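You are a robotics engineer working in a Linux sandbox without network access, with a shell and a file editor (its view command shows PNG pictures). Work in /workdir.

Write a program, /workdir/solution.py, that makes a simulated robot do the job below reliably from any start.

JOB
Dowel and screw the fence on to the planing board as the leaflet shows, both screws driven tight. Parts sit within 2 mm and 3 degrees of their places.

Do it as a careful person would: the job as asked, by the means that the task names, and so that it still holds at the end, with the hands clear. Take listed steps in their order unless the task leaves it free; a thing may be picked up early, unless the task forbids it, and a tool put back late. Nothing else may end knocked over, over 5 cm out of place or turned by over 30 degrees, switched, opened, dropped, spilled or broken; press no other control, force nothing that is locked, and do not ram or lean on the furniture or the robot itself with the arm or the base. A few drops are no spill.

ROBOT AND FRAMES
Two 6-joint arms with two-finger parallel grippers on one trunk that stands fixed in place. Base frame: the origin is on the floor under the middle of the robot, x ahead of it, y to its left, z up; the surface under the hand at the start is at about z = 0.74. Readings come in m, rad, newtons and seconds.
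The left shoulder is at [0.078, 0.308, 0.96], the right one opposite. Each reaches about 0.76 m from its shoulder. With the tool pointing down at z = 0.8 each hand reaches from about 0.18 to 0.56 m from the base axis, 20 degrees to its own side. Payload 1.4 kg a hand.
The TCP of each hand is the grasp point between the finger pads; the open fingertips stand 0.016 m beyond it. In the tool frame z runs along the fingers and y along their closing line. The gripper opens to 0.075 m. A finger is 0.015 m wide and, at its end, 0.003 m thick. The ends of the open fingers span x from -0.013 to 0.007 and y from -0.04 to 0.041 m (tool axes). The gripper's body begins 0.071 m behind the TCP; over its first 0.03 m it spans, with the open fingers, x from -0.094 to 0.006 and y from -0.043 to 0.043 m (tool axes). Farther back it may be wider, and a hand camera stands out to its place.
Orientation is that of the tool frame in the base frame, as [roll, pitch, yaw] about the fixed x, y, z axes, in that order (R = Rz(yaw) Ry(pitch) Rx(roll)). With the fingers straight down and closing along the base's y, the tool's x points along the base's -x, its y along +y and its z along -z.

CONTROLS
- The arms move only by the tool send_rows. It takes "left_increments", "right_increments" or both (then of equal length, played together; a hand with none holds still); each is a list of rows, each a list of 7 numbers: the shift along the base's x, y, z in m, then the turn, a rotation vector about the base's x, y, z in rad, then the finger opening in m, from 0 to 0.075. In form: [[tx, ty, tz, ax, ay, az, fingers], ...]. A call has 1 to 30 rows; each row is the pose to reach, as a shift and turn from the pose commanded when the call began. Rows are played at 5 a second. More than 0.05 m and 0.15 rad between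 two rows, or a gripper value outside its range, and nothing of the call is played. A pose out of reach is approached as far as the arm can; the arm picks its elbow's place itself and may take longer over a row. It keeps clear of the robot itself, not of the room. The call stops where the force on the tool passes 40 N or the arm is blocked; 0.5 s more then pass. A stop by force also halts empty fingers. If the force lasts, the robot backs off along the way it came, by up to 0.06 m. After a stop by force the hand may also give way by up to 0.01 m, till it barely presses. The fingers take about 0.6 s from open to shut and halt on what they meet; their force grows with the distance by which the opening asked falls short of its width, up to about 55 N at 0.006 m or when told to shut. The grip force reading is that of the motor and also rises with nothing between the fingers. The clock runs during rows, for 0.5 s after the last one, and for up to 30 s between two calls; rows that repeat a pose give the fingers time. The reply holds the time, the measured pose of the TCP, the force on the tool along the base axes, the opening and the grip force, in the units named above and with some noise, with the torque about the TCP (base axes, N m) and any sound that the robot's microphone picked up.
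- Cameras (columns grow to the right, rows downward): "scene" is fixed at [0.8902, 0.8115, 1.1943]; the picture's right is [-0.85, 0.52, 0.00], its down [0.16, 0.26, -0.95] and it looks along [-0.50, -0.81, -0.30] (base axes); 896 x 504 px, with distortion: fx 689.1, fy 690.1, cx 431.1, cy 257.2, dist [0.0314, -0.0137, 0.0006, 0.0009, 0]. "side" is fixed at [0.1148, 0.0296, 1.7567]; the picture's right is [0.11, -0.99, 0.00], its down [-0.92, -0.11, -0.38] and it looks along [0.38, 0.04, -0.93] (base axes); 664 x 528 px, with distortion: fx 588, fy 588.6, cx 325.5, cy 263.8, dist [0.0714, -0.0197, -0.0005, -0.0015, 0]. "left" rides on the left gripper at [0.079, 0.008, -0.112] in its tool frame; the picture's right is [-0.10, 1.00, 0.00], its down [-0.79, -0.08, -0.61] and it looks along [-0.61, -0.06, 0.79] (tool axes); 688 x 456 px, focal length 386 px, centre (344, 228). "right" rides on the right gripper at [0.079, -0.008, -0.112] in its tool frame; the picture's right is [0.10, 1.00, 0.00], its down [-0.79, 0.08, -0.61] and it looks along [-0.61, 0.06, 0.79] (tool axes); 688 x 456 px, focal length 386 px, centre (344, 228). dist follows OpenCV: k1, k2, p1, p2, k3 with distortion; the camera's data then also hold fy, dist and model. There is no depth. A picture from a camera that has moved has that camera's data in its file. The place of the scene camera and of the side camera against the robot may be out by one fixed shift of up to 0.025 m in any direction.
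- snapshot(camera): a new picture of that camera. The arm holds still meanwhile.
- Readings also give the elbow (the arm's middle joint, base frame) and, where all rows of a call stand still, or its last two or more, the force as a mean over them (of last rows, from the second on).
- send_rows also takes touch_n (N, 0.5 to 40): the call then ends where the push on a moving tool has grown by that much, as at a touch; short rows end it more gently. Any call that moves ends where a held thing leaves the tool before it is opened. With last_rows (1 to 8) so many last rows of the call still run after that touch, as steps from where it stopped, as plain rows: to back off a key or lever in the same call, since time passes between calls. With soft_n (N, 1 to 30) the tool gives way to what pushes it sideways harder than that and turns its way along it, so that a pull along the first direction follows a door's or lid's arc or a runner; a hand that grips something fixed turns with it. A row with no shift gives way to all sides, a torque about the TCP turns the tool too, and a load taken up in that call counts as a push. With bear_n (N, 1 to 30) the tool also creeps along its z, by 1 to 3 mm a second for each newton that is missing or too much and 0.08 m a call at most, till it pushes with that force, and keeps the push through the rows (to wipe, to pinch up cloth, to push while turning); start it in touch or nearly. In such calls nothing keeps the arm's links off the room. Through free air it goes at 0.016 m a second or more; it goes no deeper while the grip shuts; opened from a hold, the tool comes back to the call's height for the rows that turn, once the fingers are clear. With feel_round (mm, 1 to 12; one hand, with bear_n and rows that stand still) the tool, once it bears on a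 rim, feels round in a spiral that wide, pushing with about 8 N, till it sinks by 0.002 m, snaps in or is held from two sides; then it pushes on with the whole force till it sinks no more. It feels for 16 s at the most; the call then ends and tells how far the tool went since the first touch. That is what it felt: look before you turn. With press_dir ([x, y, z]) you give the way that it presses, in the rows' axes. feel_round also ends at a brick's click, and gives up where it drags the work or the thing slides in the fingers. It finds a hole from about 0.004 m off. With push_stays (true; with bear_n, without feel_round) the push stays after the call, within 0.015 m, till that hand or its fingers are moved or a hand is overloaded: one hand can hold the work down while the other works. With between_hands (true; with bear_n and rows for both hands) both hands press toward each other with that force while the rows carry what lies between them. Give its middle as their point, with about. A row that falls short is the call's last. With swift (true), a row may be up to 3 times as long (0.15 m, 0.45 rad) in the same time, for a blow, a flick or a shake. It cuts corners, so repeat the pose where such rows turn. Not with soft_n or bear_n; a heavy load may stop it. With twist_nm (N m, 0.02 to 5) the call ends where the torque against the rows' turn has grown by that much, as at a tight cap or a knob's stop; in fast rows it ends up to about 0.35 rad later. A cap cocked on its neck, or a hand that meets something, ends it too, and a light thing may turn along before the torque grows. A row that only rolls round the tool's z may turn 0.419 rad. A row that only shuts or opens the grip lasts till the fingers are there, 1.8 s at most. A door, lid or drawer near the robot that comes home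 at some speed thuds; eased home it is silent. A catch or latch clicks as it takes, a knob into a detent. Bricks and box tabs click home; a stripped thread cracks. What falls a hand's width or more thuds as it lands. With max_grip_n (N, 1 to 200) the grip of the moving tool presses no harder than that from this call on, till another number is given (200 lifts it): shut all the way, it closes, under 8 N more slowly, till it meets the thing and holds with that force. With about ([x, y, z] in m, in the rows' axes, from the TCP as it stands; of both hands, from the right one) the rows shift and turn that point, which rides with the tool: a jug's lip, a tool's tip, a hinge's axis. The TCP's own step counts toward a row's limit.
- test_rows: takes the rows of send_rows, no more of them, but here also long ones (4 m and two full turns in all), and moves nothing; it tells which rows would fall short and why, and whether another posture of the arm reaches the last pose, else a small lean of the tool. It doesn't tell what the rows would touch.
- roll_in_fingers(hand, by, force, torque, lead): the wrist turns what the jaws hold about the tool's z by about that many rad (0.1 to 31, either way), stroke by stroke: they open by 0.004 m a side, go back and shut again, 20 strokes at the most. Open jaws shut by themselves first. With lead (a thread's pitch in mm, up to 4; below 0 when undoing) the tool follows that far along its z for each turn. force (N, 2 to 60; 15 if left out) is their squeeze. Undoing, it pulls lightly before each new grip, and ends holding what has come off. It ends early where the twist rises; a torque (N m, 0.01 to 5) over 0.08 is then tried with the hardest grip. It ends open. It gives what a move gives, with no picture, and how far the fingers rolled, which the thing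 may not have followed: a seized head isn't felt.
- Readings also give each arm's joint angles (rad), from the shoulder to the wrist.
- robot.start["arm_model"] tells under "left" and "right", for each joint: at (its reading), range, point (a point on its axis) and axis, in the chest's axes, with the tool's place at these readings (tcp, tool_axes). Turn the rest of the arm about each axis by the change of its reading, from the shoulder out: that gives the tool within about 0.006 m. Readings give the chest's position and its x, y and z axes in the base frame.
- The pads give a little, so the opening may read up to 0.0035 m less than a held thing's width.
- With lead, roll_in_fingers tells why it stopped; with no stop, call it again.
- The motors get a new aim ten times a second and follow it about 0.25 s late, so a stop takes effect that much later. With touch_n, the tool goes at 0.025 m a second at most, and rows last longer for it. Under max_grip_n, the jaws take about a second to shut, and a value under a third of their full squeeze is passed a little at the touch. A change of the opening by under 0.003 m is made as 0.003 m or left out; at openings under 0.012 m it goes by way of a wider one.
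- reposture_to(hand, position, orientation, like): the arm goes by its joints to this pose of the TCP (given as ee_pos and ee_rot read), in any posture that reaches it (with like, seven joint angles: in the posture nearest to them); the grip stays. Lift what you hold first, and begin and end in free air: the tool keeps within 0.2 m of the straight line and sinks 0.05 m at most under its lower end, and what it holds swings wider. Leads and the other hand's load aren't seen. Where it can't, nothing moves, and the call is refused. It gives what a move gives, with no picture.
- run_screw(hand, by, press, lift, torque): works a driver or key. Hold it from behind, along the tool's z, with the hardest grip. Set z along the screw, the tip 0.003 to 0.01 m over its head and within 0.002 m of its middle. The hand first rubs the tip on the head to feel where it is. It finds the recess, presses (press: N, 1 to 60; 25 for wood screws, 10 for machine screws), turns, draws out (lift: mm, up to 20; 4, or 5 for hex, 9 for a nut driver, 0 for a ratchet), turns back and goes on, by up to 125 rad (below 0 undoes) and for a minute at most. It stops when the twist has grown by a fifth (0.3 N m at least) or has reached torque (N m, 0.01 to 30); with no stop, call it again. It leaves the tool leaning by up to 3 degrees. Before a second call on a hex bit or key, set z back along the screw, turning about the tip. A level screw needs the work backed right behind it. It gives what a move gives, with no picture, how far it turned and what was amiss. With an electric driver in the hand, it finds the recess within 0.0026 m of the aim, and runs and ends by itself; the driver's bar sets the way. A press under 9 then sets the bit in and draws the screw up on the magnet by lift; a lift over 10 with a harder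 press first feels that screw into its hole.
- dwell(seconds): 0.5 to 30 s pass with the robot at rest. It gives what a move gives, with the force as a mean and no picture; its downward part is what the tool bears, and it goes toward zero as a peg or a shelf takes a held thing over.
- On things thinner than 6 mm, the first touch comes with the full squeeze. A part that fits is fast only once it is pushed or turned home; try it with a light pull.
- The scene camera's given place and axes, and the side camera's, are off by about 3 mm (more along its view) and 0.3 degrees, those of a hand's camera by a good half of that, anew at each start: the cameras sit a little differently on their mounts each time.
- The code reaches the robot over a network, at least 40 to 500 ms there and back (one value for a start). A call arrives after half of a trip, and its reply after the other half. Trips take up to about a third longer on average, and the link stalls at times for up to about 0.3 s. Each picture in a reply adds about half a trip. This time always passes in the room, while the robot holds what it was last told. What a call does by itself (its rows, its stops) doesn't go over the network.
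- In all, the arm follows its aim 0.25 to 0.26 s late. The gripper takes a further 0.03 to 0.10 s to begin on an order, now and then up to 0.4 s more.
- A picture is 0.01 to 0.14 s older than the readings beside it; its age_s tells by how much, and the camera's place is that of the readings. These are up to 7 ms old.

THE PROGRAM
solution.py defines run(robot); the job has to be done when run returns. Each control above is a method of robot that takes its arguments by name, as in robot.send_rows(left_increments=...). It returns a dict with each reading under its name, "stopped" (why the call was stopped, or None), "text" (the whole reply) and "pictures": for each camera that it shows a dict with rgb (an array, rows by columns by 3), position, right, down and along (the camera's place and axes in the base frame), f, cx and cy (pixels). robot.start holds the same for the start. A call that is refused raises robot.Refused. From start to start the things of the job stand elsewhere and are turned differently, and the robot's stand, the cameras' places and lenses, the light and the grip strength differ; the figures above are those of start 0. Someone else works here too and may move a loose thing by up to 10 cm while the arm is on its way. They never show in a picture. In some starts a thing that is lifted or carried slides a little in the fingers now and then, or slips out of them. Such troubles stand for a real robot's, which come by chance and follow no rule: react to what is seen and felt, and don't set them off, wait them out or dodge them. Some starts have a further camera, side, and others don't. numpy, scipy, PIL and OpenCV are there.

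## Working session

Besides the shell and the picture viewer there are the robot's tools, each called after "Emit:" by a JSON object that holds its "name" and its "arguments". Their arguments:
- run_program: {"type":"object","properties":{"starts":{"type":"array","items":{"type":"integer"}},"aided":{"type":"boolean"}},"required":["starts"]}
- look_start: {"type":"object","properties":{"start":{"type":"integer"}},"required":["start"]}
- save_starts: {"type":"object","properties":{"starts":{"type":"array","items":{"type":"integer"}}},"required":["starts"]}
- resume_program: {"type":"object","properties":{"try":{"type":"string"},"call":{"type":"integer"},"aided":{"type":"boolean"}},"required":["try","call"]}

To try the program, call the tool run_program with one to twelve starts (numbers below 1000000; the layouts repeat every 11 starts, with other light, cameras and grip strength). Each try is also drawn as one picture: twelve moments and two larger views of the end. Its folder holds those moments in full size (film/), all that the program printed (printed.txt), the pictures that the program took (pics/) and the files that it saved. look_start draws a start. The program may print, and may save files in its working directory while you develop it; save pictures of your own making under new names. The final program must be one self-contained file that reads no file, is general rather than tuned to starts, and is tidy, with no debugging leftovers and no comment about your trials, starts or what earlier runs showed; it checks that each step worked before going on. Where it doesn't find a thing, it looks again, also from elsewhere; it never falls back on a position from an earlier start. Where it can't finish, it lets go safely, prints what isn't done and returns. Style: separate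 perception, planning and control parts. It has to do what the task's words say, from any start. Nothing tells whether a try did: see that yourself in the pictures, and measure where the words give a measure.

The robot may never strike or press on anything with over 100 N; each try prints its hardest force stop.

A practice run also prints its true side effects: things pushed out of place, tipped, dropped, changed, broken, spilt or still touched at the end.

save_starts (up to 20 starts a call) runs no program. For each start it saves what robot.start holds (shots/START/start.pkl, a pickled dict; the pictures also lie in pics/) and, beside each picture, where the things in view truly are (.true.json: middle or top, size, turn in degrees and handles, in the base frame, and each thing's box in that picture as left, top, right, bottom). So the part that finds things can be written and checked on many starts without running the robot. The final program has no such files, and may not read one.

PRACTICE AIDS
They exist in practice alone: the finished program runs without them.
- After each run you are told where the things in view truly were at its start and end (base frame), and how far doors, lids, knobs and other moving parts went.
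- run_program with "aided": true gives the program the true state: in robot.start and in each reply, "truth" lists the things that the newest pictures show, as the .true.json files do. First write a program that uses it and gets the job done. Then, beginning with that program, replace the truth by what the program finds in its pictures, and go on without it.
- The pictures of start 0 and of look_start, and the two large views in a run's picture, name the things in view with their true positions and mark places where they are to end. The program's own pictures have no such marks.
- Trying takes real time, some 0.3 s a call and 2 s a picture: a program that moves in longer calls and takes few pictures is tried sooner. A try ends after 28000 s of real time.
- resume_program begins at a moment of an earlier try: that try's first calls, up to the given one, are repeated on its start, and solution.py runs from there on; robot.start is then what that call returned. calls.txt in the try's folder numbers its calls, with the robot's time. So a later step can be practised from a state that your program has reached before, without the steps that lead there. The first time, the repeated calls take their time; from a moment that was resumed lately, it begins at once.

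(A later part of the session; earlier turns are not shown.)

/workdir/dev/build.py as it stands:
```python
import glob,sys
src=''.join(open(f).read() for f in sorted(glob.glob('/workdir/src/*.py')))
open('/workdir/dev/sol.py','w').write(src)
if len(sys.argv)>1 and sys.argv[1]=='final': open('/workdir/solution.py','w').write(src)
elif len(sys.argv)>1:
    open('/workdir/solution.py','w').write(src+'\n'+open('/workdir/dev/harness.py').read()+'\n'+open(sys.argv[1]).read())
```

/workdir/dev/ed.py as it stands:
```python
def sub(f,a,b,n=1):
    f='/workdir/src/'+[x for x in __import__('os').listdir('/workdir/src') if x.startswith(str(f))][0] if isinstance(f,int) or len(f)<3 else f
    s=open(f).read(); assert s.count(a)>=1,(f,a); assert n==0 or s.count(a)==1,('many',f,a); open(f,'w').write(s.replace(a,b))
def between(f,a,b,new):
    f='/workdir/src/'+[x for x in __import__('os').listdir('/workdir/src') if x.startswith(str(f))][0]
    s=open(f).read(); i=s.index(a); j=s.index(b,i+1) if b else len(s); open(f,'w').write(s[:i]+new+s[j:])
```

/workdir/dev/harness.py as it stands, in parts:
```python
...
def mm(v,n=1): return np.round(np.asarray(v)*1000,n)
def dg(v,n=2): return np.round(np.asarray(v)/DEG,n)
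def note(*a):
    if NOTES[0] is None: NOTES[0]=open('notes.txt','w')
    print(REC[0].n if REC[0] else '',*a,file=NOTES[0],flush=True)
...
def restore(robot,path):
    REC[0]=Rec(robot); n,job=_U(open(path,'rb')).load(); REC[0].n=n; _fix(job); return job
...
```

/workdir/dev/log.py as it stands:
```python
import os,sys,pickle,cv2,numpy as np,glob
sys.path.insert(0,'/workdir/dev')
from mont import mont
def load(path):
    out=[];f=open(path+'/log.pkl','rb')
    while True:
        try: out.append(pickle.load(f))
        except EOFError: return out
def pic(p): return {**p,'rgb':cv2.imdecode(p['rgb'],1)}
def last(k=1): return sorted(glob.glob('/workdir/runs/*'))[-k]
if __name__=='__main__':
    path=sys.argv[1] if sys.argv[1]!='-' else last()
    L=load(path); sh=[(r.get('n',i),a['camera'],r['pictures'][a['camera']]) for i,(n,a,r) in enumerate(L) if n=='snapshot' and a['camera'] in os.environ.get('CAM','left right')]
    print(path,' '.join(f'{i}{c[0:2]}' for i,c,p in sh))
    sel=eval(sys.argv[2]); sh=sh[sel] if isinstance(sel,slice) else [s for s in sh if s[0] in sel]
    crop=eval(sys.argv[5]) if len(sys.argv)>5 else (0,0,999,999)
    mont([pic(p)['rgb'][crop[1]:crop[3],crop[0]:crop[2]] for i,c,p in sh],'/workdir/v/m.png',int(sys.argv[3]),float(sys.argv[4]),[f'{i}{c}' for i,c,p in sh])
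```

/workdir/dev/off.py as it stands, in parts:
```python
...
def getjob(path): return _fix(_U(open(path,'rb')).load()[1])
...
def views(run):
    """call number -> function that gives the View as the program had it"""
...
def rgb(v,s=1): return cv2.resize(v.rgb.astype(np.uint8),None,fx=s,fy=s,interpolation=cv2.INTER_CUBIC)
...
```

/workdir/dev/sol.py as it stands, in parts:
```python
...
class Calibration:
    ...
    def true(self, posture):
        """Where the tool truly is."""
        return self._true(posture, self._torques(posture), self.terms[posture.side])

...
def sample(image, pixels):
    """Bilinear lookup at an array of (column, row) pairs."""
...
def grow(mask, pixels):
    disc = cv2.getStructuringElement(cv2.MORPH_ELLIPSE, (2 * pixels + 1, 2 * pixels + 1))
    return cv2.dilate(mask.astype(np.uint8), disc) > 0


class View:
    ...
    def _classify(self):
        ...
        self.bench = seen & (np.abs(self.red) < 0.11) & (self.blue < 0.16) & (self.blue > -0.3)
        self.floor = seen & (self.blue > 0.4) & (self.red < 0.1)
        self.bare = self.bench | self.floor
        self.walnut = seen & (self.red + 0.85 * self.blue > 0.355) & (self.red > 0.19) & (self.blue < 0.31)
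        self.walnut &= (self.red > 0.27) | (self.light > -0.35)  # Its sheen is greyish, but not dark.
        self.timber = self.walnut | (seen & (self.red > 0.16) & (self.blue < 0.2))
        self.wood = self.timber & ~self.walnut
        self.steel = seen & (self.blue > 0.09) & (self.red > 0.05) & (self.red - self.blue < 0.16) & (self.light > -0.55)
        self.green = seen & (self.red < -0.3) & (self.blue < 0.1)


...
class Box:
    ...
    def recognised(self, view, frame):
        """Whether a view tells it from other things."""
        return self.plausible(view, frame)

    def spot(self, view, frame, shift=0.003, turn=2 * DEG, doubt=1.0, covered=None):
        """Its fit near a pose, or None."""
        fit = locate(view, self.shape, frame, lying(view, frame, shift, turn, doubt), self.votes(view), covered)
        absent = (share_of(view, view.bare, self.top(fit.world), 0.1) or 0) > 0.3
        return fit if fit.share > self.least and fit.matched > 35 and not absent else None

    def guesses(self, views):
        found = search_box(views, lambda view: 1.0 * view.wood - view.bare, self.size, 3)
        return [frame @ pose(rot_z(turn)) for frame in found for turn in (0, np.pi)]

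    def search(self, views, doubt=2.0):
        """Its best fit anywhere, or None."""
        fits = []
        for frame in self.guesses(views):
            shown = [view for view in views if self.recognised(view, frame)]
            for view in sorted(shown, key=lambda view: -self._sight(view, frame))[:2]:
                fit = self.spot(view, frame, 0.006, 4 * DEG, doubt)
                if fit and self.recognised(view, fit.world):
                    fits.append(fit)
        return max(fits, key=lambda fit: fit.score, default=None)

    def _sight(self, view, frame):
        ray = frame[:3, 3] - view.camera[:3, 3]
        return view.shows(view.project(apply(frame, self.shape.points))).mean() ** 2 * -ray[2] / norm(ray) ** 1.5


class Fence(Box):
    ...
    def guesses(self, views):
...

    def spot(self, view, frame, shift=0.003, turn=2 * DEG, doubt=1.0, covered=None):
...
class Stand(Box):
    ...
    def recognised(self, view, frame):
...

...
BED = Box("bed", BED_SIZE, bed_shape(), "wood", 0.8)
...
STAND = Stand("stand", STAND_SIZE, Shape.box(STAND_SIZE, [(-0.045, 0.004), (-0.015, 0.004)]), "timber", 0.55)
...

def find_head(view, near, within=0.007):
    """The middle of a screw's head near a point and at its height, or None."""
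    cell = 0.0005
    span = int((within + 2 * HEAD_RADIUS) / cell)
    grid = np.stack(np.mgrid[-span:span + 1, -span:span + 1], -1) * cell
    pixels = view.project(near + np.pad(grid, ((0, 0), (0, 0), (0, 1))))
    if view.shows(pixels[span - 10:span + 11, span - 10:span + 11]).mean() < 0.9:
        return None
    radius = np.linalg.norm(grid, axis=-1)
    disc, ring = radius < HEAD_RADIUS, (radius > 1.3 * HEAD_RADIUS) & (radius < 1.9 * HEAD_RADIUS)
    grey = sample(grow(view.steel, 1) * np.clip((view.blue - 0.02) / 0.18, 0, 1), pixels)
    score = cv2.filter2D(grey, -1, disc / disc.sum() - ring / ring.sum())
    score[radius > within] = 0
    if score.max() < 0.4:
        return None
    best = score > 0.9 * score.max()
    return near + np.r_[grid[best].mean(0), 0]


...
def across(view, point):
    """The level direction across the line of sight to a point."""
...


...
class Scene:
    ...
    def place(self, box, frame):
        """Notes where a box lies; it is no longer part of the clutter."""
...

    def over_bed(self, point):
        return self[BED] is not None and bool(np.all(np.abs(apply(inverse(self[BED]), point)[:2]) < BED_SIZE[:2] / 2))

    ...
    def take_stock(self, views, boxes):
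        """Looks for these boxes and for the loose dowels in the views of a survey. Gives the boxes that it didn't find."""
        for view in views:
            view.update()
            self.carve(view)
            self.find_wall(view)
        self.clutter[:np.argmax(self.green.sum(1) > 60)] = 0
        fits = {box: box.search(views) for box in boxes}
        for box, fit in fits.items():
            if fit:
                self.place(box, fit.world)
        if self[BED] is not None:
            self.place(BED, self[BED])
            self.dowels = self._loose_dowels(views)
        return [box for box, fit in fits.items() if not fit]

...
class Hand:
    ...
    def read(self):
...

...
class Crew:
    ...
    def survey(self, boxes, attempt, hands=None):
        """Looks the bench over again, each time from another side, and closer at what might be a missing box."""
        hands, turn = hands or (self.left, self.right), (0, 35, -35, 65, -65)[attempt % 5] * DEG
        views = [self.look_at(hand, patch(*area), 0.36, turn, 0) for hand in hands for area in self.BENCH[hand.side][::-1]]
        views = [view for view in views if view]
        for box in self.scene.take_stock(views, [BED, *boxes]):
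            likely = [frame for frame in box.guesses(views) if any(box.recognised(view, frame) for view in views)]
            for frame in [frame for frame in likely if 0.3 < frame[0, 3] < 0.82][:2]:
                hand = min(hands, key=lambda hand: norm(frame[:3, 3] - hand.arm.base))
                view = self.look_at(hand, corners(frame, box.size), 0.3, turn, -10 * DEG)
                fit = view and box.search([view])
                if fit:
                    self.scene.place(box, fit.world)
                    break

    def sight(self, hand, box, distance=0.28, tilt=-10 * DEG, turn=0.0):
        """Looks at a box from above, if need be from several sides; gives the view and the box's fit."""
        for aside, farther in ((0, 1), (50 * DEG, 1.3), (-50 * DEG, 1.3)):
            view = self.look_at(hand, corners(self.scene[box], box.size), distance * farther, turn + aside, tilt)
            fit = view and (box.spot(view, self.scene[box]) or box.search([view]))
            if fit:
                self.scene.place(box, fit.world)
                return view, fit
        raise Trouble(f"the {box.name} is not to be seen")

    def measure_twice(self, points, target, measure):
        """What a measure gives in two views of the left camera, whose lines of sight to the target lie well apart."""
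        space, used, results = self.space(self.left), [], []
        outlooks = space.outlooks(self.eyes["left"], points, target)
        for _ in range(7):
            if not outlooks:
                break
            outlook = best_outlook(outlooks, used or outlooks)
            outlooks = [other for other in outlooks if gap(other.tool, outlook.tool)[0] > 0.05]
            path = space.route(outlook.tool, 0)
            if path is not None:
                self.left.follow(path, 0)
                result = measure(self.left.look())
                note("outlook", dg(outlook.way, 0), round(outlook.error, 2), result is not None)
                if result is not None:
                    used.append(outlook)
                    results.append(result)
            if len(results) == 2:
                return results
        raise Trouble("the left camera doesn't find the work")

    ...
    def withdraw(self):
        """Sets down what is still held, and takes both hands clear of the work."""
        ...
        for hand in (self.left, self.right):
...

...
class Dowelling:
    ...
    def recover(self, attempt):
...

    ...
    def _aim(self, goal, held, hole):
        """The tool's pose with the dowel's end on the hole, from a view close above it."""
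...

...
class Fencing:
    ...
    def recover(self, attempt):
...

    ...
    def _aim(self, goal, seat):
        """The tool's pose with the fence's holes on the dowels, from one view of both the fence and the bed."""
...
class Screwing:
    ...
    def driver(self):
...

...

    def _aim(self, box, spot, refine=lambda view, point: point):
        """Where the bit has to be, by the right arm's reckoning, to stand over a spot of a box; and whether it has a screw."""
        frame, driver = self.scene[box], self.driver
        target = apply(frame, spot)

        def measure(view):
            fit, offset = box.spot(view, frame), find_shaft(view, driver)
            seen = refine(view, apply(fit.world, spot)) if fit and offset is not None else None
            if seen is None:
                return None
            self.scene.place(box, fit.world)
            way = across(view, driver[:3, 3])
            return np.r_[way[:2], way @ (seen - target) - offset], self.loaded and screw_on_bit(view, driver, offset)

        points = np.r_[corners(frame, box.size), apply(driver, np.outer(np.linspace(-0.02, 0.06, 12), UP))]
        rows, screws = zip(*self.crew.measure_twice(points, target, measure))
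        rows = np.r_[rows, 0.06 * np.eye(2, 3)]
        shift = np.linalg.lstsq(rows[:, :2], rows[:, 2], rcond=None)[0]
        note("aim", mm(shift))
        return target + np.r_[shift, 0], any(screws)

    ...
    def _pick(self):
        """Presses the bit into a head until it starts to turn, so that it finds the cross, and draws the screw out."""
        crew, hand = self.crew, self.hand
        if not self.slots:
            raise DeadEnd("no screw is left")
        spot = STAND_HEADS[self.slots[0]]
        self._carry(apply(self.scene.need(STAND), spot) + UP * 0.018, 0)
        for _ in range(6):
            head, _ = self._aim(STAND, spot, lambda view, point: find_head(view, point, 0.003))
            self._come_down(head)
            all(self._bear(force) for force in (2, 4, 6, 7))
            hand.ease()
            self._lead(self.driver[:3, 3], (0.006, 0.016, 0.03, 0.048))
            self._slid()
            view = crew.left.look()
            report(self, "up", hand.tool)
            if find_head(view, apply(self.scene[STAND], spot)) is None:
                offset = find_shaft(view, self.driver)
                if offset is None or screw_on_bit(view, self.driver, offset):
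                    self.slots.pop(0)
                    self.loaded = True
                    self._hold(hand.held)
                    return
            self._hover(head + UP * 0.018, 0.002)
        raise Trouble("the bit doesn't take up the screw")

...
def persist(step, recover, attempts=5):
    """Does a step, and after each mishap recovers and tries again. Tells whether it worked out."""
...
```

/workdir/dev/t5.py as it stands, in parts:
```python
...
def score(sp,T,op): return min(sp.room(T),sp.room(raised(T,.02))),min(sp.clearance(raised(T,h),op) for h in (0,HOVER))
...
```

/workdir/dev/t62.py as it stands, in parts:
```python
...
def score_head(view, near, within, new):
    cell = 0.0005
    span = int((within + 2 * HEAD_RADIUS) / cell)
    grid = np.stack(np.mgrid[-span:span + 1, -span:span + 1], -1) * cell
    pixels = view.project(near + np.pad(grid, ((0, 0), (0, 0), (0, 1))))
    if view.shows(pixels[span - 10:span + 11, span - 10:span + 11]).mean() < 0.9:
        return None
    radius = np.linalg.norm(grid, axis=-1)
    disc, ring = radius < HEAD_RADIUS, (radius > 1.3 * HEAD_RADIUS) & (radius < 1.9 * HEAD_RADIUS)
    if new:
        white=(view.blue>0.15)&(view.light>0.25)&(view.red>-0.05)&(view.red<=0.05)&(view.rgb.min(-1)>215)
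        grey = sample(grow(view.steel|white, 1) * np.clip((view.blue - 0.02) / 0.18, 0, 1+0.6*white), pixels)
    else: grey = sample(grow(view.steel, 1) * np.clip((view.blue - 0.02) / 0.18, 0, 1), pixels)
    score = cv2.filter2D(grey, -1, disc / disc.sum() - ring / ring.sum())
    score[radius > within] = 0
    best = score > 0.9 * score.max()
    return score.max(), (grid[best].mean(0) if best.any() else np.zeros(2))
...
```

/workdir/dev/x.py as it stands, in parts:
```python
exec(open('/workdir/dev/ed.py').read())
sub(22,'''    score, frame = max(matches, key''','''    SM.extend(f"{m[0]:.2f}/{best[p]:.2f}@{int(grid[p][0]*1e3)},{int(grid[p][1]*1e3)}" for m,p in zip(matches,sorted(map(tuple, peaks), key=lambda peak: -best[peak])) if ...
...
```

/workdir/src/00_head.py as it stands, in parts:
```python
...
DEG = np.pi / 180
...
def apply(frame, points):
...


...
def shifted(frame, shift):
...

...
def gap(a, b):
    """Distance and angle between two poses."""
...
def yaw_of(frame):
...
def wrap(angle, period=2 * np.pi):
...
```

View /workdir/v/m.png

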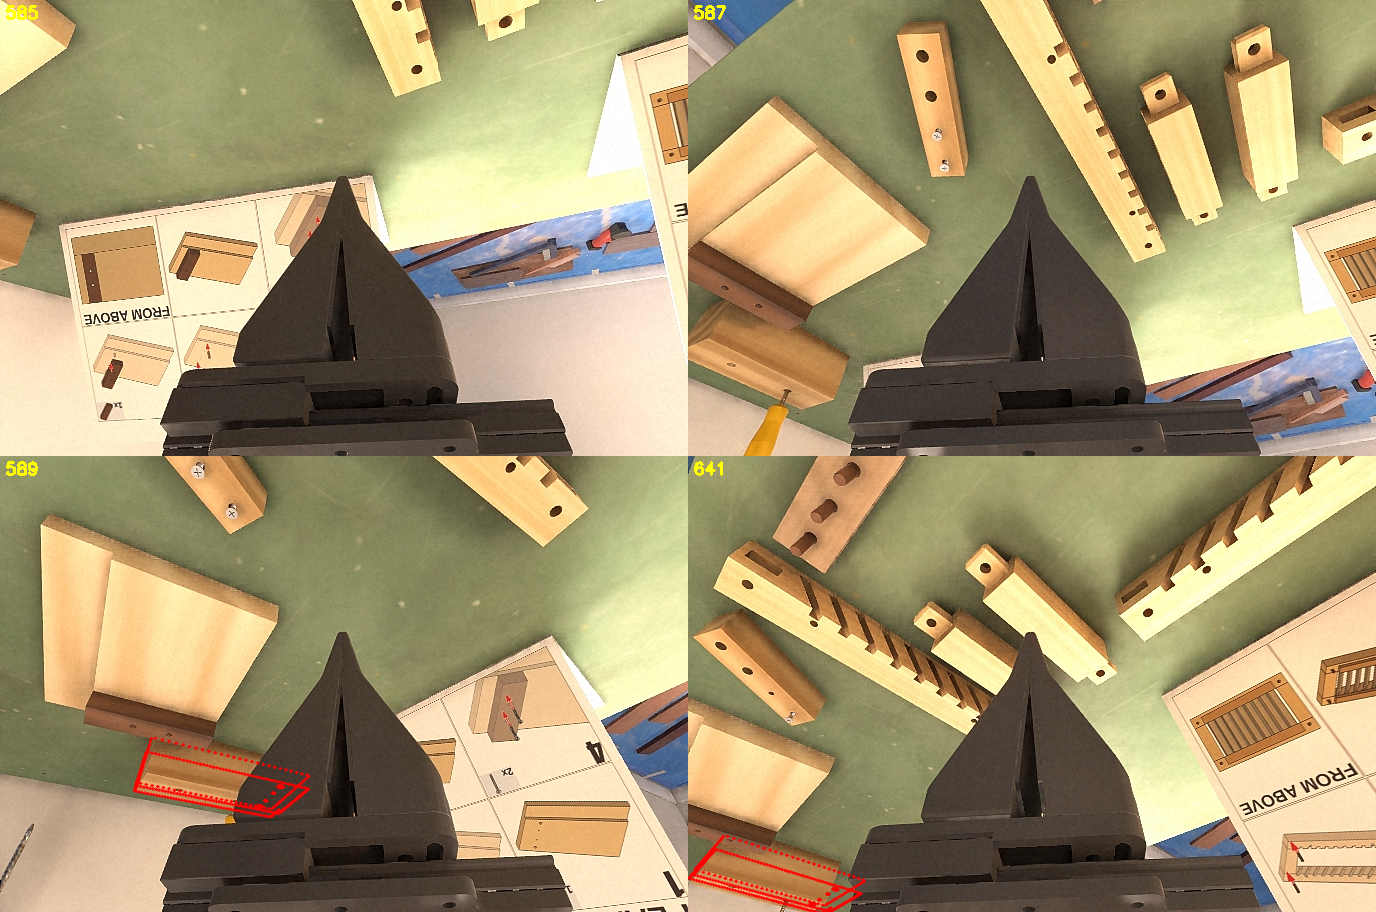

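```bash
cd /workdir; sed -n 300,332p src/50_job.py; sed -n 200,361p src/20_view.py
```

```text
    def _aim(self, goal, seat):
        """The tool's pose with the fence's holes on the dowels, from one view of both the fence and the bed."""
        hand = self.hand
        hand.settle(raised(goal, 0.014), 0.002)
        view = hand.look()
        fit = FENCE.held(view, hand.held)
        if fit is None:
            raise Trouble("the fence sits askew in the fingers")
        note("held fence", fit.matched, fit.expected, mm(fit.in_tool[:3, 3] - hand.held[:3, 3]), dg(difference(fit.in_tool, hand.held)[3:]))
        hand.held = fit.in_tool
        covered = grow(view.outline(view.project(corners(fit.world, FENCE_SIZE))), 5)
        return raised(self.scene.sight_bed(view, covered) @ seat, DOWEL_PROUD) @ inverse(hand.held)

    def _press_home(self):
        """Shoves on the fence over each dowel in turn, until both ends are down."""
        crew, scene, hand = self.crew, self.scene, self.hand
        tops = apply(scene[BED], DOWEL_HOLES + UP * FENCE_SIZE[2])
        goals = [fingertips_on(crew.spaces()[0], top, 0.016) for top in tops]
        goals = [raised(goal, crew.datum(hand, goal)) for goal in goals]
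        ends, home = [Pressing(0.012, 46), Pressing(0.012, 46)], [False, False]
        for end in (1, 0) * 9:
            crew.move(hand, raised(goals[end], ends[end].height + 0.012), 0)
            height = hand.feel(goals[end], FINGER_END, ends[end].height, 0.002)
            note("home", end, mm(height), mm(hand.miss(raised(goals[end], height), [FINGER_END])), ends[end].force)
            if height < -0.0035:
                raise Trouble("the fingertips don't find the fence on its seat")
            home[end] = ends[end].home(height)
            if not home[end]:
                hand.shove(raised(goals[end], max(0, height - 0.003)), FINGER_END, ends[end].force)
            hand.lift(HOVER if all(home) else 0.012)
            if all(home):
                return
        raise Trouble("the fence doesn't go home")
    colour = sum(sample(view.linear, line + k * along) for k in (-1, 0, 1)) / 3
    change = colour[:, 2:] - colour[:, :-2]
    root = np.sqrt(colour + 1e-3)
    strength = np.linalg.norm(root[:, 2:] - root[:, :-2], axis=-1)
    peak = np.zeros_like(strength, bool)
    peak[:, 5:-5] = (strength[:, 5:-5] >= strength[:, 4:-6]) & (strength[:, 5:-5] >= strength[:, 6:-4])
    middle = line[:, 1:-1]
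    peak &= sample(inside, middle - 2.2 * across[:, None]) > 0.5
    peak &= sample(outside, middle + 2.2 * across[:, None]) > 0.5
    score = peak * np.minimum(strength, 0.15) * np.exp(-0.5 * (steps[1:-1] / reach) ** 2)
    best, rows = np.clip(np.argmax(score, 1), 4, score.shape[1] - 5), np.arange(len(pixels))
    window = change[rows[:, None], best[:, None] + np.arange(-4, 5)]
    weights = np.einsum("nkc,nc->nk", window, unit(window[:, 4]))
    weights = np.maximum(weights - 0.35 * weights[:, 4:5], 0)
    weights[:, 5:] *= np.cumprod(weights[:, 5:] > 0, 1)
    weights[:, 3::-1] *= np.cumprod(weights[:, 3::-1] > 0, 1)
    offset = steps[1:-1][best] + 0.5 * (weights @ np.arange(-4, 5)) / (weights.sum(1) + 1e-12)
    return offset, (score[rows, best] > 0) & (strength[rows, best] > 0.018)


def fit_shape(view, shape, in_tool, covariance, inside, outside=None, reaches=(8, 5, 3, 2, 2), covered=None, wary=False):
    """Refines a shape's pose in the tool frame from its edges, with a Gaussian prior on a twist about the TCP.

    A wary fit at first leaves out the edges along a face that shows as a mere sliver, as they pass for the outline.
    """
    prior, start = np.linalg.inv(covariance), in_tool
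    to_camera = inverse(view.mount)
    inside = inside.astype(np.float32)
    outside = np.ones_like(inside) if outside is None else outside.astype(np.float32)
    anything = np.ones_like(inside)
    for reach in reaches:
        frame = to_camera @ in_tool
        points = apply(frame, shape.points)
        normals, outward = shape.normals @ frame[:3, :3].T, shape.outward @ frame[:3, :3].T
        pixels = view.pixels(points)
        tangent = unit(view.pixels(points + 1e-4 * np.cross(normals, outward)) - pixels)
        across = tangent[:, ::-1] * [1, -1]
        across *= np.sign(np.sum((view.pixels(points + 1e-4 * outward) - pixels) * across, 1))[:, None]
        use = (np.sum(unit(points) * normals, 1) < -0.08) & (points[:, 2] > 0.03) & view.shows(pixels)
        if reach > 3:
            beside = -np.sum(unit(points) * outward, 1)
            use &= ~shape.rim & ~(wary & (beside > 0.06) & (beside < 0.2))
        if covered is not None:
            use &= sample(covered.astype(np.float32), pixels) < 0.5
        if use.sum() < 6:
            return Fit(view, start, np.zeros((6, 6)), int(use.sum()), 0, 9.0)
        crease = shape.creases(apply(inverse(frame), np.zeros(3)))
        pixels, across, kind = pixels[use], across[use], np.where(shape.rim, 2, crease)[use]
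        offset, found = np.zeros(len(kind)), np.zeros(len(kind), bool)
        for index in np.unique(kind):
            some = kind == index
            beyond = (outside, inside, anything)[index]
            offset[some], found[some] = find_edges(view, pixels[some], across[some], reach, inside, beyond)
        edges = pixels + offset[:, None] * across
        found &= view.shows(edges)
        for _ in range(3):
            held = apply(in_tool, shape.points[use])
            seen = apply(to_camera, held)
            miss = np.sum((view.pixels(seen) - edges) * across, 1)
            pull = np.c_[across, -np.sum(across * seen[:, :2], 1) / seen[:, 2]] * (view.focal / seen[:, 2:]) @ to_camera[:3, :3]
            jacobian = np.c_[pull, np.cross(held, pull)]
            weight = found / (1 + (miss / (0.25 * reach)) ** 2) / 0.5 ** 2
            information = jacobian.T @ (jacobian * weight[:, None])
            gradient = jacobian.T @ (weight * miss) + prior @ twist_log(in_tool @ inverse(start))
            in_tool = twist_exp(-np.linalg.solve(information + prior, gradient)) @ in_tool
    good = found & (np.abs(miss) < 0.9)
    fit = Fit(view, in_tool, information, int(use.sum()), int(good.sum()), np.median(np.abs(miss[found])) if found.any() else 9.0)
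    fit.edges, fit.good = edges, good
    return fit


def align_roughly(view, shape, in_tool, covariance, evidence, margin):
    """Cross-entropy search for the pose at which the outline has evidence inside it and none outside."""
    random = np.random.default_rng(0)
    to_camera, mean, prior = inverse(view.mount), np.zeros(6), np.linalg.inv(covariance)
    eye = apply(inverse(in_tool), view.mount[:3, 3])
    keep = np.flatnonzero(~shape.rim & ~shape.creases(eye) & (np.sum((eye - shape.points) * shape.normals, 1) > 0))[::2]
    scale = view.focal / norm(eye)
    for band in np.geomspace(margin, 0.003, 7):
        blurred = cv2.GaussianBlur(evidence.astype(np.float32), (0, 0), 0.4 * band * scale)
        blurred[[0, -1]] = blurred[:, [0, -1]] = 0
        twists = random.multivariate_normal(mean, covariance, 500)
        turns = Rotation.from_rotvec(twists[:, 3:]).as_matrix()
        score = -0.5 * np.einsum("ni,ij,nj->n", twists, prior, twists)
        for sign in (1, -1):
            points = apply(in_tool, shape.points[keep] - sign * band * shape.outward[keep])
            placed = points @ turns.transpose(0, 2, 1) + twists[:, None, :3]
            score += sign * sample(blurred, view.pixels(apply(to_camera, placed))).sum(1)
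        best = twists[np.argsort(-score)[:35]]
        mean, covariance = best.mean(0), 1.4 * np.cov(best.T) + 1e-12 * np.eye(6)
    return twist_exp(mean) @ in_tool


def lying(view, frame, shift, turn, doubt=1.0):
    """Covariance, in the tool frame, of a thing that lies flat: it may have slid and turned, and the arm has its doubt."""
    lever = adjoint(inverse(view.tool) @ frame)
    slide = spread((shift, shift, 0), (0, 0, turn))
    return lever @ slide @ lever.T + spread(0.0015 * doubt, 0.3 * DEG * doubt)


def locate(view, shape, frame, covariance, evidence, covered=None):
    """The best fit of a shape near a pose in the base frame."""
    in_tool, fits = inverse(view.tool) @ frame, []
    for margin, wary in ((0, False), (0, True), (0.008, False), (0.02, False)):
        rough = align_roughly(view, shape, in_tool, covariance, evidence, margin) if margin else in_tool
        fits.append(fit_shape(view, shape, rough, covariance, ~view.bare, covered=covered, wary=wary))
        if fits[-1].share > 0.93:
            break
    return max(fits, key=lambda fit: fit.score)


class Plan:
    """A grid over the bench, seen from above: rows run along x, columns along y."""

    CELL = 0.0025
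    CORNER = np.array([0.15, -0.6])
    SHAPE = (320, 460)

    @classmethod
    def places(cls, cells):
        return cls.CORNER + cls.CELL * np.asarray(cells)

    @classmethod
    def cells(cls, points):
        return (np.asarray(points)[..., :2] - cls.CORNER) / cls.CELL

    @classmethod
    def warp(cls, view, image, height):
        """What an image of the view shows on the level at that height; zero where it shows nothing."""
        level = np.array([[0, cls.CELL, cls.CORNER[0]], [cls.CELL, 0, cls.CORNER[1]], [0, 0, height], [0, 0, 1]])
        lens = np.array([[view.focal, 0, view.centre[0]], [0, view.focal, view.centre[1]], [0, 0, 1]])
        matrix = lens @ inverse(view.camera)[:3] @ level
        rows, columns = np.ogrid[:cls.SHAPE[0], :cls.SHAPE[1]]
        ahead = matrix[2, 0] * columns + matrix[2, 1] * rows + matrix[2, 2] > 0.02
        return ahead * cv2.warpPerspective(image.astype(np.float32), matrix, cls.SHAPE[::-1],
                                           flags=cv2.INTER_LINEAR | cv2.WARP_INVERSE_MAP)

    @classmethod
    def footprint(cls, frame, size):
        corners = apply(frame, np.array([(-1, -1, 0), (1, -1, 0), (1, 1, 0), (-1, 1, 0)]) * size / 2)
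        mask = np.zeros(cls.SHAPE, np.uint8)
        cv2.fillConvexPoly(mask, np.round(16 * cls.cells(corners)[:, ::-1]).astype(np.int32), 1, shift=4)
        return mask > 0


def search_box(views, votes, size, count, height=TABLE):
    """The likeliest places for a box that lies at that height. Votes gives a view's pixels for (1) and against (-1)."""
    levels = [Plan.warp(view, votes(view), height + size[2]) for view in views]
    against = np.min(levels, 0)
    evidence = np.where(against < -0.5, against, np.max(levels, 0))[::2, ::2].astype(np.float32)
    cell, ring = 2 * Plan.CELL, 0.015
    half = int((np.hypot(*size[:2]) / 2 + 2 * ring) / cell)
    grid = np.stack(np.mgrid[-half:half + 1, -half:half + 1], -1) * cell
    yaws, scores = np.arange(-90, 90, 4) * DEG, []
    for yaw in yaws:
        outside = np.max(np.abs(grid @ rot_z(yaw)[:2, :2]) - size[:2] / 2, -1)
        inner, outer = outside < 0, (outside > 0) & (outside < ring)
        scores.append(cv2.filter2D(evidence, -1, inner / inner.sum() - 0.5 * outer / outer.sum(), borderType=cv2.BORDER_CONSTANT))
    best, turn = np.max(scores, 0), np.argmax(scores, 0)
    peaks = np.argwhere((best == ndimage.maximum_filter(best, 7)) & (best > 0.4))
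    peaks = sorted(map(tuple, peaks), key=lambda peak: -best[peak])[:count]
    return [flat_pose(*Plan.places(2 * np.array(peak)), yaws[turn[peak]], height) for peak in peaks]
```

```bash
cd /workdir; cat > /tmp/p.py <<'E'
exec(open('/workdir/dev/ed.py').read())
sub(20,'''        self.green = seen & (self.red < -0.3)''','''        self.glint = seen & (self.blue > 0.15) & (np.abs(self.red) <= 0.05) & (self.light > 0.25) & (self.rgb.min(-1) > 215)
        self.green = seen & (self.red < -0.3)''')
sub(22,'''def find_head(view, near, within=0.007):''','''def find_head(view, near, within=0.007, least=0.4):''')
sub(22,'''    grey = sample(grow(view.steel, 1) * np.clip((view.blue - 0.02) / 0.18, 0, 1), pixels)''',
'''    grey = sample(grow(view.steel | view.glint, 1) * np.clip((view.blue - 0.02) / 0.18, 0, 1 + np.float32(0.6) * view.glint), pixels)''')
sub(22,'''    if score.max() < 0.4:
        return None
    best = score > 0.9''','''    if score.max() < least:
        return None
    best = score > 0.9''')
sub(22,'''    def search(self, views, doubt=2.0):
        """Its best fit anywhere, or None."""
        fits = []
        for frame in self.guesses(views):
            shown = [view for view in views if self.recognised(view, frame)]
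            for view in sorted(shown, key=lambda view: -self._sight(view, frame))[:2]:
                fit = self.spot(view, frame, 0.006, 4 * DEG, doubt)
''','''    def search(self, views, doubt=2.0, before=None):
        """Its best fit, or None. If it was known before, it can't be far from there, and the fence may now cover part of it."""
        fits = []
        for frame in self.guesses(views):
            if before is not None and np.any(np.greater(gap(frame, before), (0.15, 60 * DEG))):
                continue
            shown = [view for view in views if self.recognised(view, frame)]
            for view in sorted(shown, key=lambda view: -self._sight(view, frame))[:2]:
                fit = self.spot(view, frame, 0.006, 4 * DEG, doubt, None if before is None else grow(view.walnut, 4))
''')
sub(24,'''    def over_bed(self, point):''','''    def search(self, box, views):
        """Searches some views for a box, and notes where it lies. Gives its fit, or None."""
        fit = box.search(views, before=self[BED] if box is BED else None)
        if fit:
            self.place(box, fit.world)
        return fit

    def over_bed(self, point):''')
sub(24,'''        fits = {box: box.search(views) for box in boxes}
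        for box, fit in fits.items():
            if fit:
                self.place(box, fit.world)
''','''        missing = [box for box in boxes if not self.search(box, views)]
''')
sub(24,'''        return [box for box, fit in fits.items() if not fit]''','''        return missing''')
sub(45,'''                fit = view and box.search([view])
                if fit:
                    self.scene.place(box, fit.world)
                    break''','''                if view and self.scene.search(box, [view]):
                    break''')
sub(45,'''(box.spot(view, self.scene[box]) or box.search([view]))''','''(box.spot(view, self.scene[box]) or self.scene.search(box, [view]))''')
sub(45,'''                if result is not None:
                    used.append(outlook)
                    results.append(result)
''','''                if result is None:
                    outlooks = [other._replace(error=other.error * (1.5 if abs(wrap(other.way - outlook.way)) < 20 * DEG else 1))
                                for other in outlooks]
                else:
                    used.append(outlook)
                    results.append(result)
''')
sub(50,'''    def _aim(self, box, spot, refine=lambda view, point: point):
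        """Where the bit has to be, by the right arm's reckoning, to stand over a spot of a box; and whether it has a screw."""''',
'''    def _aim(self, box, spot):
        """Where the bit has to be, by the right arm's reckoning, to stand over a spot of a box; and whether it has a screw."""''')
sub(50,'''            seen = refine(view, apply(fit.world, spot)) if fit and offset is not None else None
            if seen is None:
                return None
            self.scene.place(box, fit.world)
            way = across(view, driver[:3, 3])
''','''            if fit is None or offset is None:
                return None
            self.scene.place(box, fit.world)
            way, seen = across(view, driver[:3, 3]), apply(fit.world, spot)
            head = find_head(view, seen, 0.003, 0.5) if box is STAND else None
            seen = seen if head is None else head
''')
sub(50,'''self._aim(STAND, spot, lambda view, point: find_head(view, point, 0.003))''','''self._aim(STAND, spot)''')
E
python3 /tmp/p.py; cat > dev/t64.py <<'E'
exec(open('/workdir/dev/off.py').read())
run='/workdir/runs/075_start92'
V=views(run); job=getjob(run+'/screw1.pkl'); S=job.crew.scene
for ns in ([585,587],[589],[628,630],[632],[634],[639,641],[646,648],[650],[652]):
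  for sh in ((0,0,0),(.07,-.07,0)):
    vs=[V[n]() for n in ns]
    fit=BED.search(vs,before=shifted(S[BED],np.array(sh))); print(ns, fit and (mm(fit.world[:3,3]),dg(yaw_of(fit.world)),fit.matched,fit.expected))
E
python3 dev/t64.py; grep -n "def gap" -A4 src/00_head.py
```

```text
[585, 587] (array([ 456.8, -182.5,  742. ]), np.float64(4.84), 160, 160)
[585, 587] (array([ 456.8, -182.5,  742. ]), np.float64(4.84), 160, 160)
[589] (array([ 459.5, -183.2,  742.5]), np.float64(4.86), 196, 197)
[589] (array([ 459.5, -183.2,  742.5]), np.float64(4.86), 196, 197)
[628, 630] None
[628, 630] None
[632] None
[632] None
[634] None
[634] None
[639, 641] None
[639, 641] None
[646, 648] None
[646, 648] None
[650] None
[650] None
[652] None
[652] None
112:def gap(a, b):
113-    """Distance and angle between two poses."""
114-    return norm(a[:3, 3] - b[:3, 3]), norm(rot_log(a[:3, :3] @ b[:3, :3].T))
115-
116-
```

```bash
cd /workdir; cat > /tmp/p.py <<'E'
exec(open('/workdir/dev/ed.py').read())
sub(45,'''            likely = [frame for frame in box.guesses(views) if any(box.recognised(view, frame) for view in views)]
            for frame in [frame for frame in likely if 0.3 < frame[0, 3] < 0.82][:2]:
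''','''            likely = [frame for frame in box.guesses(views)
                      if 0.3 < frame[0, 3] < 0.82 and any(box.recognised(view, frame) for view in views)]
            for frame in [self.scene[box]] * (self.scene[box] is not None) + likely[:2]:
''')
sub(45,'''and closer at what might be a missing box."""''','''and closer where a missing box was or might be."""''')
E
python3 /tmp/p.py; cat > dev/e26.py <<'E'
@guarded
def run(robot):
    job=restore(robot,'/workdir/runs/075_start92/thefence.pkl'); crew=job.crew; S=job.S
    print(persist(functools.partial(S.fit,0),S.recover))
    S.recover(0); note('bed',mm(crew.scene[BED][:3,3])); S.recover(1); note('bed',mm(crew.scene[BED][:3,3]))
    print(persist(functools.partial(S.fit,1),S.recover))
    print(persist(S.put_away,S.recover,3)); crew.withdraw()
E
python3 dev/build.py dev/e26.py; cat dev/harness.py | head -80
```

```text
import pickle,time,os,traceback,io
np.set_printoptions(precision=4,suppress=True,linewidth=170)
class Rec:
    def __init__(s,robot,base=0): s.r=robot; s.start=robot.start; s.Refused=robot.Refused; s.n=base; s.f=open('log.pkl','wb'); s.put('start',{},robot.start)
    def put(s,n,a,rep):
        r={k:v for k,v in rep.items() if k!='pictures'}
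        r['pictures']={c:{**p,'rgb':cv2.imencode('.png',p['rgb'],[cv2.IMWRITE_PNG_COMPRESSION,1])[1]} for c,p in rep.get('pictures',{}).items()}
        r['n']=s.n; pickle.dump((n,a,r),s.f); s.f.flush()
    def __getattr__(s,n):
        def f(**a):
            rep=getattr(s.r,n)(**a); s.n+=1; s.put(n,a,rep); return rep
        return f
REPORT=False; REC=[None]; NOTES=[None]
def extra(rep): return [l for l in rep['text'].split('\n') if not l.startswith(('left_','right_','chest','clock','right joints','left joints'))]
def mm(v,n=1): return np.round(np.asarray(v)*1000,n)
def dg(v,n=2): return np.round(np.asarray(v)/DEG,n)
def note(*a):
    if NOTES[0] is None: NOTES[0]=open('notes.txt','w')
    print(REC[0].n if REC[0] else '',*a,file=NOTES[0],flush=True)
class _P(pickle.Pickler):
    def persistent_id(s,o):
        if isinstance(o,Rec): return ('rec','')
        if isinstance(o,type) and globals().get(o.__name__) is o: return ('g',o.__name__)
        if isinstance(o,Box): return ('g',o.name.upper())
class _U(pickle.Unpickler):
    def persistent_load(s,p): return REC[0] if p[0]=='rec' else globals()[p[1]]
_look=Hand.look
def _logged(self):
    v=_look(self)
    with open('views.pkl','ab') as f: pickle.dump(dict(n=REC[0].n,side=v.side,read=self.read,posture=v.posture.__dict__,opening=v.opening,terms={k:t.copy() for k,t in self.calibration.terms.items()},held=self.held,bench=dict(self.calibration.bench_colours)),f)
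    return v
Hand.look=_logged
def checkpoint(job,tag):
    eyes=job.crew.eyes
    for v in eyes.values():
        for k in list(v.__dict__):
            if k in ('linear','red','blue','light'): del v.__dict__[k]
    job.crew.link.readings.pop('pictures',None)
    with open(f'{tag}.pkl','wb') as f: _P(f).dump((REC[0].n,job))
    note('CHECKPOINT',tag)
def restore(robot,path):
    REC[0]=Rec(robot); n,job=_U(open(path,'rb')).load(); REC[0].n=n; _fix(job); return job
def _fix(job):
    c=job.crew.calibration
    job.crew.link.__dict__.setdefault('clicks',0)
    for h in (job.crew.left,job.crew.right): h.__dict__.setdefault('adrift',False)
    for h in (job.crew.left,job.crew.right): h.__dict__.setdefault('missed',[])
    for h in (job.crew.left,job.crew.right): h.arm.straight=np.arctan2(h.arm.fore[1],h.arm.fore[0])
    S=job.crew.scene; S.__dict__.setdefault('wall',-.6)
    if isinstance(S.filled,set): S.filled={k:.014 for k in S.filled}
    if hasattr(job,'D'): job.D.__dict__.setdefault('searches',0)
    if not hasattr(c,'bench_colours'): c.bench_colours={'left':(np.array([-.04,-.39]),95),'right':(np.array([-.02,-.345]),100)}
    return job
def start(robot):
    REC[0]=Rec(robot); return REC[0]
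def tr(link,names,cam='side'):
    T=link.call('snapshot',camera=cam)['truth']
    note('  T',' | '.join(f"{t['name'][-6:]} {t.get('pivot',t['centre'])} y{t.get('yaw',t.get('now'))} t{t.get('tilt',t.get('axis'))}" for t in T if any(n in t['name'] for n in names)))
    return T
def st(h,tag=''):
    note(tag,'tcp',mm(h.tool[:3,3]),'F',h._reading('ft_force'),'M',np.array(h._reading('moment')),'w',mm(h.opening),h._reading('grasp_force'),extra(h.link.readings))
def guarded(f):
    def run(robot):
        try: f(robot)
        except Exception as e: note(traceback.format_exc()[-900:]); print('FAILED',repr(e))
    return run
class J: pass
def trace(cls,names,what,cam='scene'):
    for nm in names:
        def wrap_(f,nm=nm):
            def g(self,*a,**k):
                r=f(self,*a,**k); T=self.link.call('snapshot',camera=cam)['truth']
                note(nm,self.push and self.push[0][0][2],mm(self.tool[:3,3]),self._reading('ft_force'),mm(self.opening),'|'.join(f"{t.get('pivot',t['centre'])} y{t.get('yaw')} t{t.get('tilt')}" for t in T if what(t))); return r
            return g
        setattr(cls,nm,wrap_(getattr(cls,nm)))
def where():
    import sys
    return ' < '.join(f'{f.name}:{f.lineno}' for f in traceback.extract_tb(sys.exc_info()[2])[::-1][:5])
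def mark(name,L):
    job=J(); job.crew=L['crew']; job.D,job.F,job.S=L['dowelling'],L['fencing'],L['screwing']; S=job.crew.scene
```

Emit:
{"name": "resume_program", "arguments": {"try": "runs/075_start92", "call": 346}}

```text
start 92: the program ran to its end; ended at 864 s after 234 calls; force stops 4, the hardest at 45 N; side effects: none; picture: runs/076_start92/film.png
truly, at the start (base frame, m): rebated birch bed middle [0.466, -0.182, 0.752], turned 94.0 degrees; walnut fence middle [0.623, 0.063, 0.751], turned -22.0 degrees; wooden dowel middle [0.333, -0.022, 0.744], turned -166.0 degrees; wooden dowel middle [0.66, -0.018, 0.744], turned 33.0 degrees; wood screw middle [0.446, 0.055, 0.763], turned -27.0 degrees; wood screw middle [0.473, 0.042, 0.763], turned -27.0 degrees; walnut peg middle [0.405, 0.321, 0.765], turned 90.0 degrees; walnut peg middle [0.405, 0.289, 0.765], turned 90.0 degrees; walnut peg middle [0.405, 0.257, 0.765], turned 90.0 degrees; peg block middle [0.405, 0.273, 0.751], turned -90.0 degrees; electric cross screwdriver middle [0.567, -0.371, 0.899], turned 0.0 degrees; walnut peg middle [0.405, 0.225, 0.765], turned 90.0 degrees; way bar (green end pushed in: it drives in; red: o middle [0.567, -0.376, 0.848], slid to 0.005 (shut -0.005, open 0.005); cross screwdriver middle [0.651, -0.37, 0.841], turned 0.0 degrees; tenoned rail middle [0.585, 0.297, 0.756], turned -91.0 degrees; tool block middle [0.61, -0.37, 0.775], turned 0.0 degrees
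truly, at the end (base frame, m): rebated birch bed middle [0.465, -0.183, 0.752], turned 94.0 degrees; walnut fence middle [0.497, -0.266, 0.775], turned 4.0 degrees; wooden dowel middle [0.444, -0.27, 0.765], turned 79.0 degrees; wooden dowel middle [0.55, -0.262, 0.763], turned 103.0 degrees; wood screw middle [0.477, -0.267, 0.768], turned 6.0 degrees; wood screw middle [0.517, -0.264, 0.768], turned 54.0 degrees; walnut peg middle [0.405, 0.321, 0.765], turned 90.0 degrees; walnut peg middle [0.405, 0.289, 0.765], turned 90.0 degrees; electric cross screwdriver middle [0.566, -0.367, 0.899], turned 0.0 degrees; walnut peg middle [0.405, 0.257, 0.765], turned 90.0 degrees; peg block middle [0.405, 0.273, 0.751], turned -90.0 degrees; walnut peg middle [0.405, 0.225, 0.765], turned 90.0 degrees; way bar (green end pushed in: it drives in; red: o middle [0.566, -0.373, 0.849], slid to 0.005 (shut -0.005, open 0.005); electric cross screwdriver shaft middle [0.567, -0.37, 0.795], turned to -5061.7 degrees (shut 0.0, open 360.0); cross screwdriver middle [0.651, -0.37, 0.841], turned 0.0 degrees; tool block middle [0.61, -0.37, 0.775], turned 0.0 degrees
truly, parts that move: way bar (green end pushed in: it drives in; red: o slides from -5 (shut) to 5 (open) mm: 5 at the start, 5 to 5 on the way, 5 at the end; electric cross screwdriver shaft turns from 0 (shut) to 360 (open) degrees: 0 at the start, -5061.7 to 0.4 on the way, -5061.7 at the end
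True
True
True
```

```bash
cd /workdir; W=170 dev/n runs/075_start92 | grep -e "home" -e datum -e CHECK | head -40; python3 - <<'E'
import json
d=json.load(open('/workdir/shots/100/pics/000_side.true.json')) if __import__('os').path.exists('/workdir/shots/100/pics/000_side.true.json') else json.load(open('/workdir/shots/100/pics/000_scene.true.json'))
print(d.keys())
for t in d['things']:
    if any(k in t['name'] for k in ('dowel','fence','bed')): print({k:v for k,v in t.items() if k!='box'})
for k in d:
    if k!='things': print(k,str(d[k])[:1500])
E
cat dev/t47.py
```

```text
30 CHECKPOINT findingtheparts
93 datum 1.3
102 home 8.6 off [0.2 -0.6] 38
112 home 0.2 off [1 -0.2] 38
114 CHECKPOINT dowel1
180 datum 2.4
188 home 11.6 off [-1.2 0] 38
205 home 4.0 off [1.7 0.5] 38
212 home 2.9 off [-1 -0.1] 38
223 home -0.3 off [1.3 -0.4] 38
225 CHECKPOINT dowel2
288 datum 1.6
296 datum 2.0
303 home 1 8.3 1.2 46
312 home 0 4.0 0.2 46
321 home 1 2.7 0.5 46
329 home 0 1.8 0.8 46
337 home 1 0.6 1.5 46
344 home 0 0.7 0.2 46
346 CHECKPOINT thefence
560 CHECKPOINT screw1
653 CHECKPOINT screw2
dict_keys(['time_s', 'things'])
{'name': 'rebated birch bed', 'centre': [0.47, -0.165, 0.752], 'size': [0.26, 0.19, 0.024], 'yaw': 90.0, 'tilt': 180, 'foot_top_z': [0.74, 0.764]}
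{'name': 'walnut fence', 'centre': [0.652, 0.048, 0.751], 'size': [0.14, 0.04, 0.022], 'yaw': 56.0, 'tilt': 0, 'foot_top_z': [0.74, 0.762]}
{'name': 'wooden dowel', 'centre': [0.593, -0.059, 0.744], 'size': [0.008, 0.008, 0.03], 'yaw': -145.0, 'tilt': 90, 'foot_top_z': [0.74, 0.748]}
{'name': 'wooden dowel', 'centre': [0.509, -0.008, 0.744], 'size': [0.008, 0.008, 0.03], 'yaw': 62.0, 'tilt': 90, 'foot_top_z': [0.74, 0.748]}
time_s 0.0
exec(open('/workdir/dev/off.py').read())
import collections,re
C=collections.Counter(); W={}
for pat in sys.argv[1:]:
  for run in sorted(glob.glob('/workdir/runs/'+pat+'_*')):
    if not os.path.exists(run+'/log.pkl'): continue
    for n,a,r in load(run)[1:]:
        for l in extra(r):
            if l.startswith(('stops so far','truth','true','snap','picture','- ')): continue
            k=re.sub(r'-?\d+\.?\d*','#',l)[:150]; C[k]+=1; W.setdefault(k,[]).append(run[-7:]+':'+str(r['n']))
for k,c in C.most_common(22): print(c,k,W[k][:4] if c<12 else '')
```

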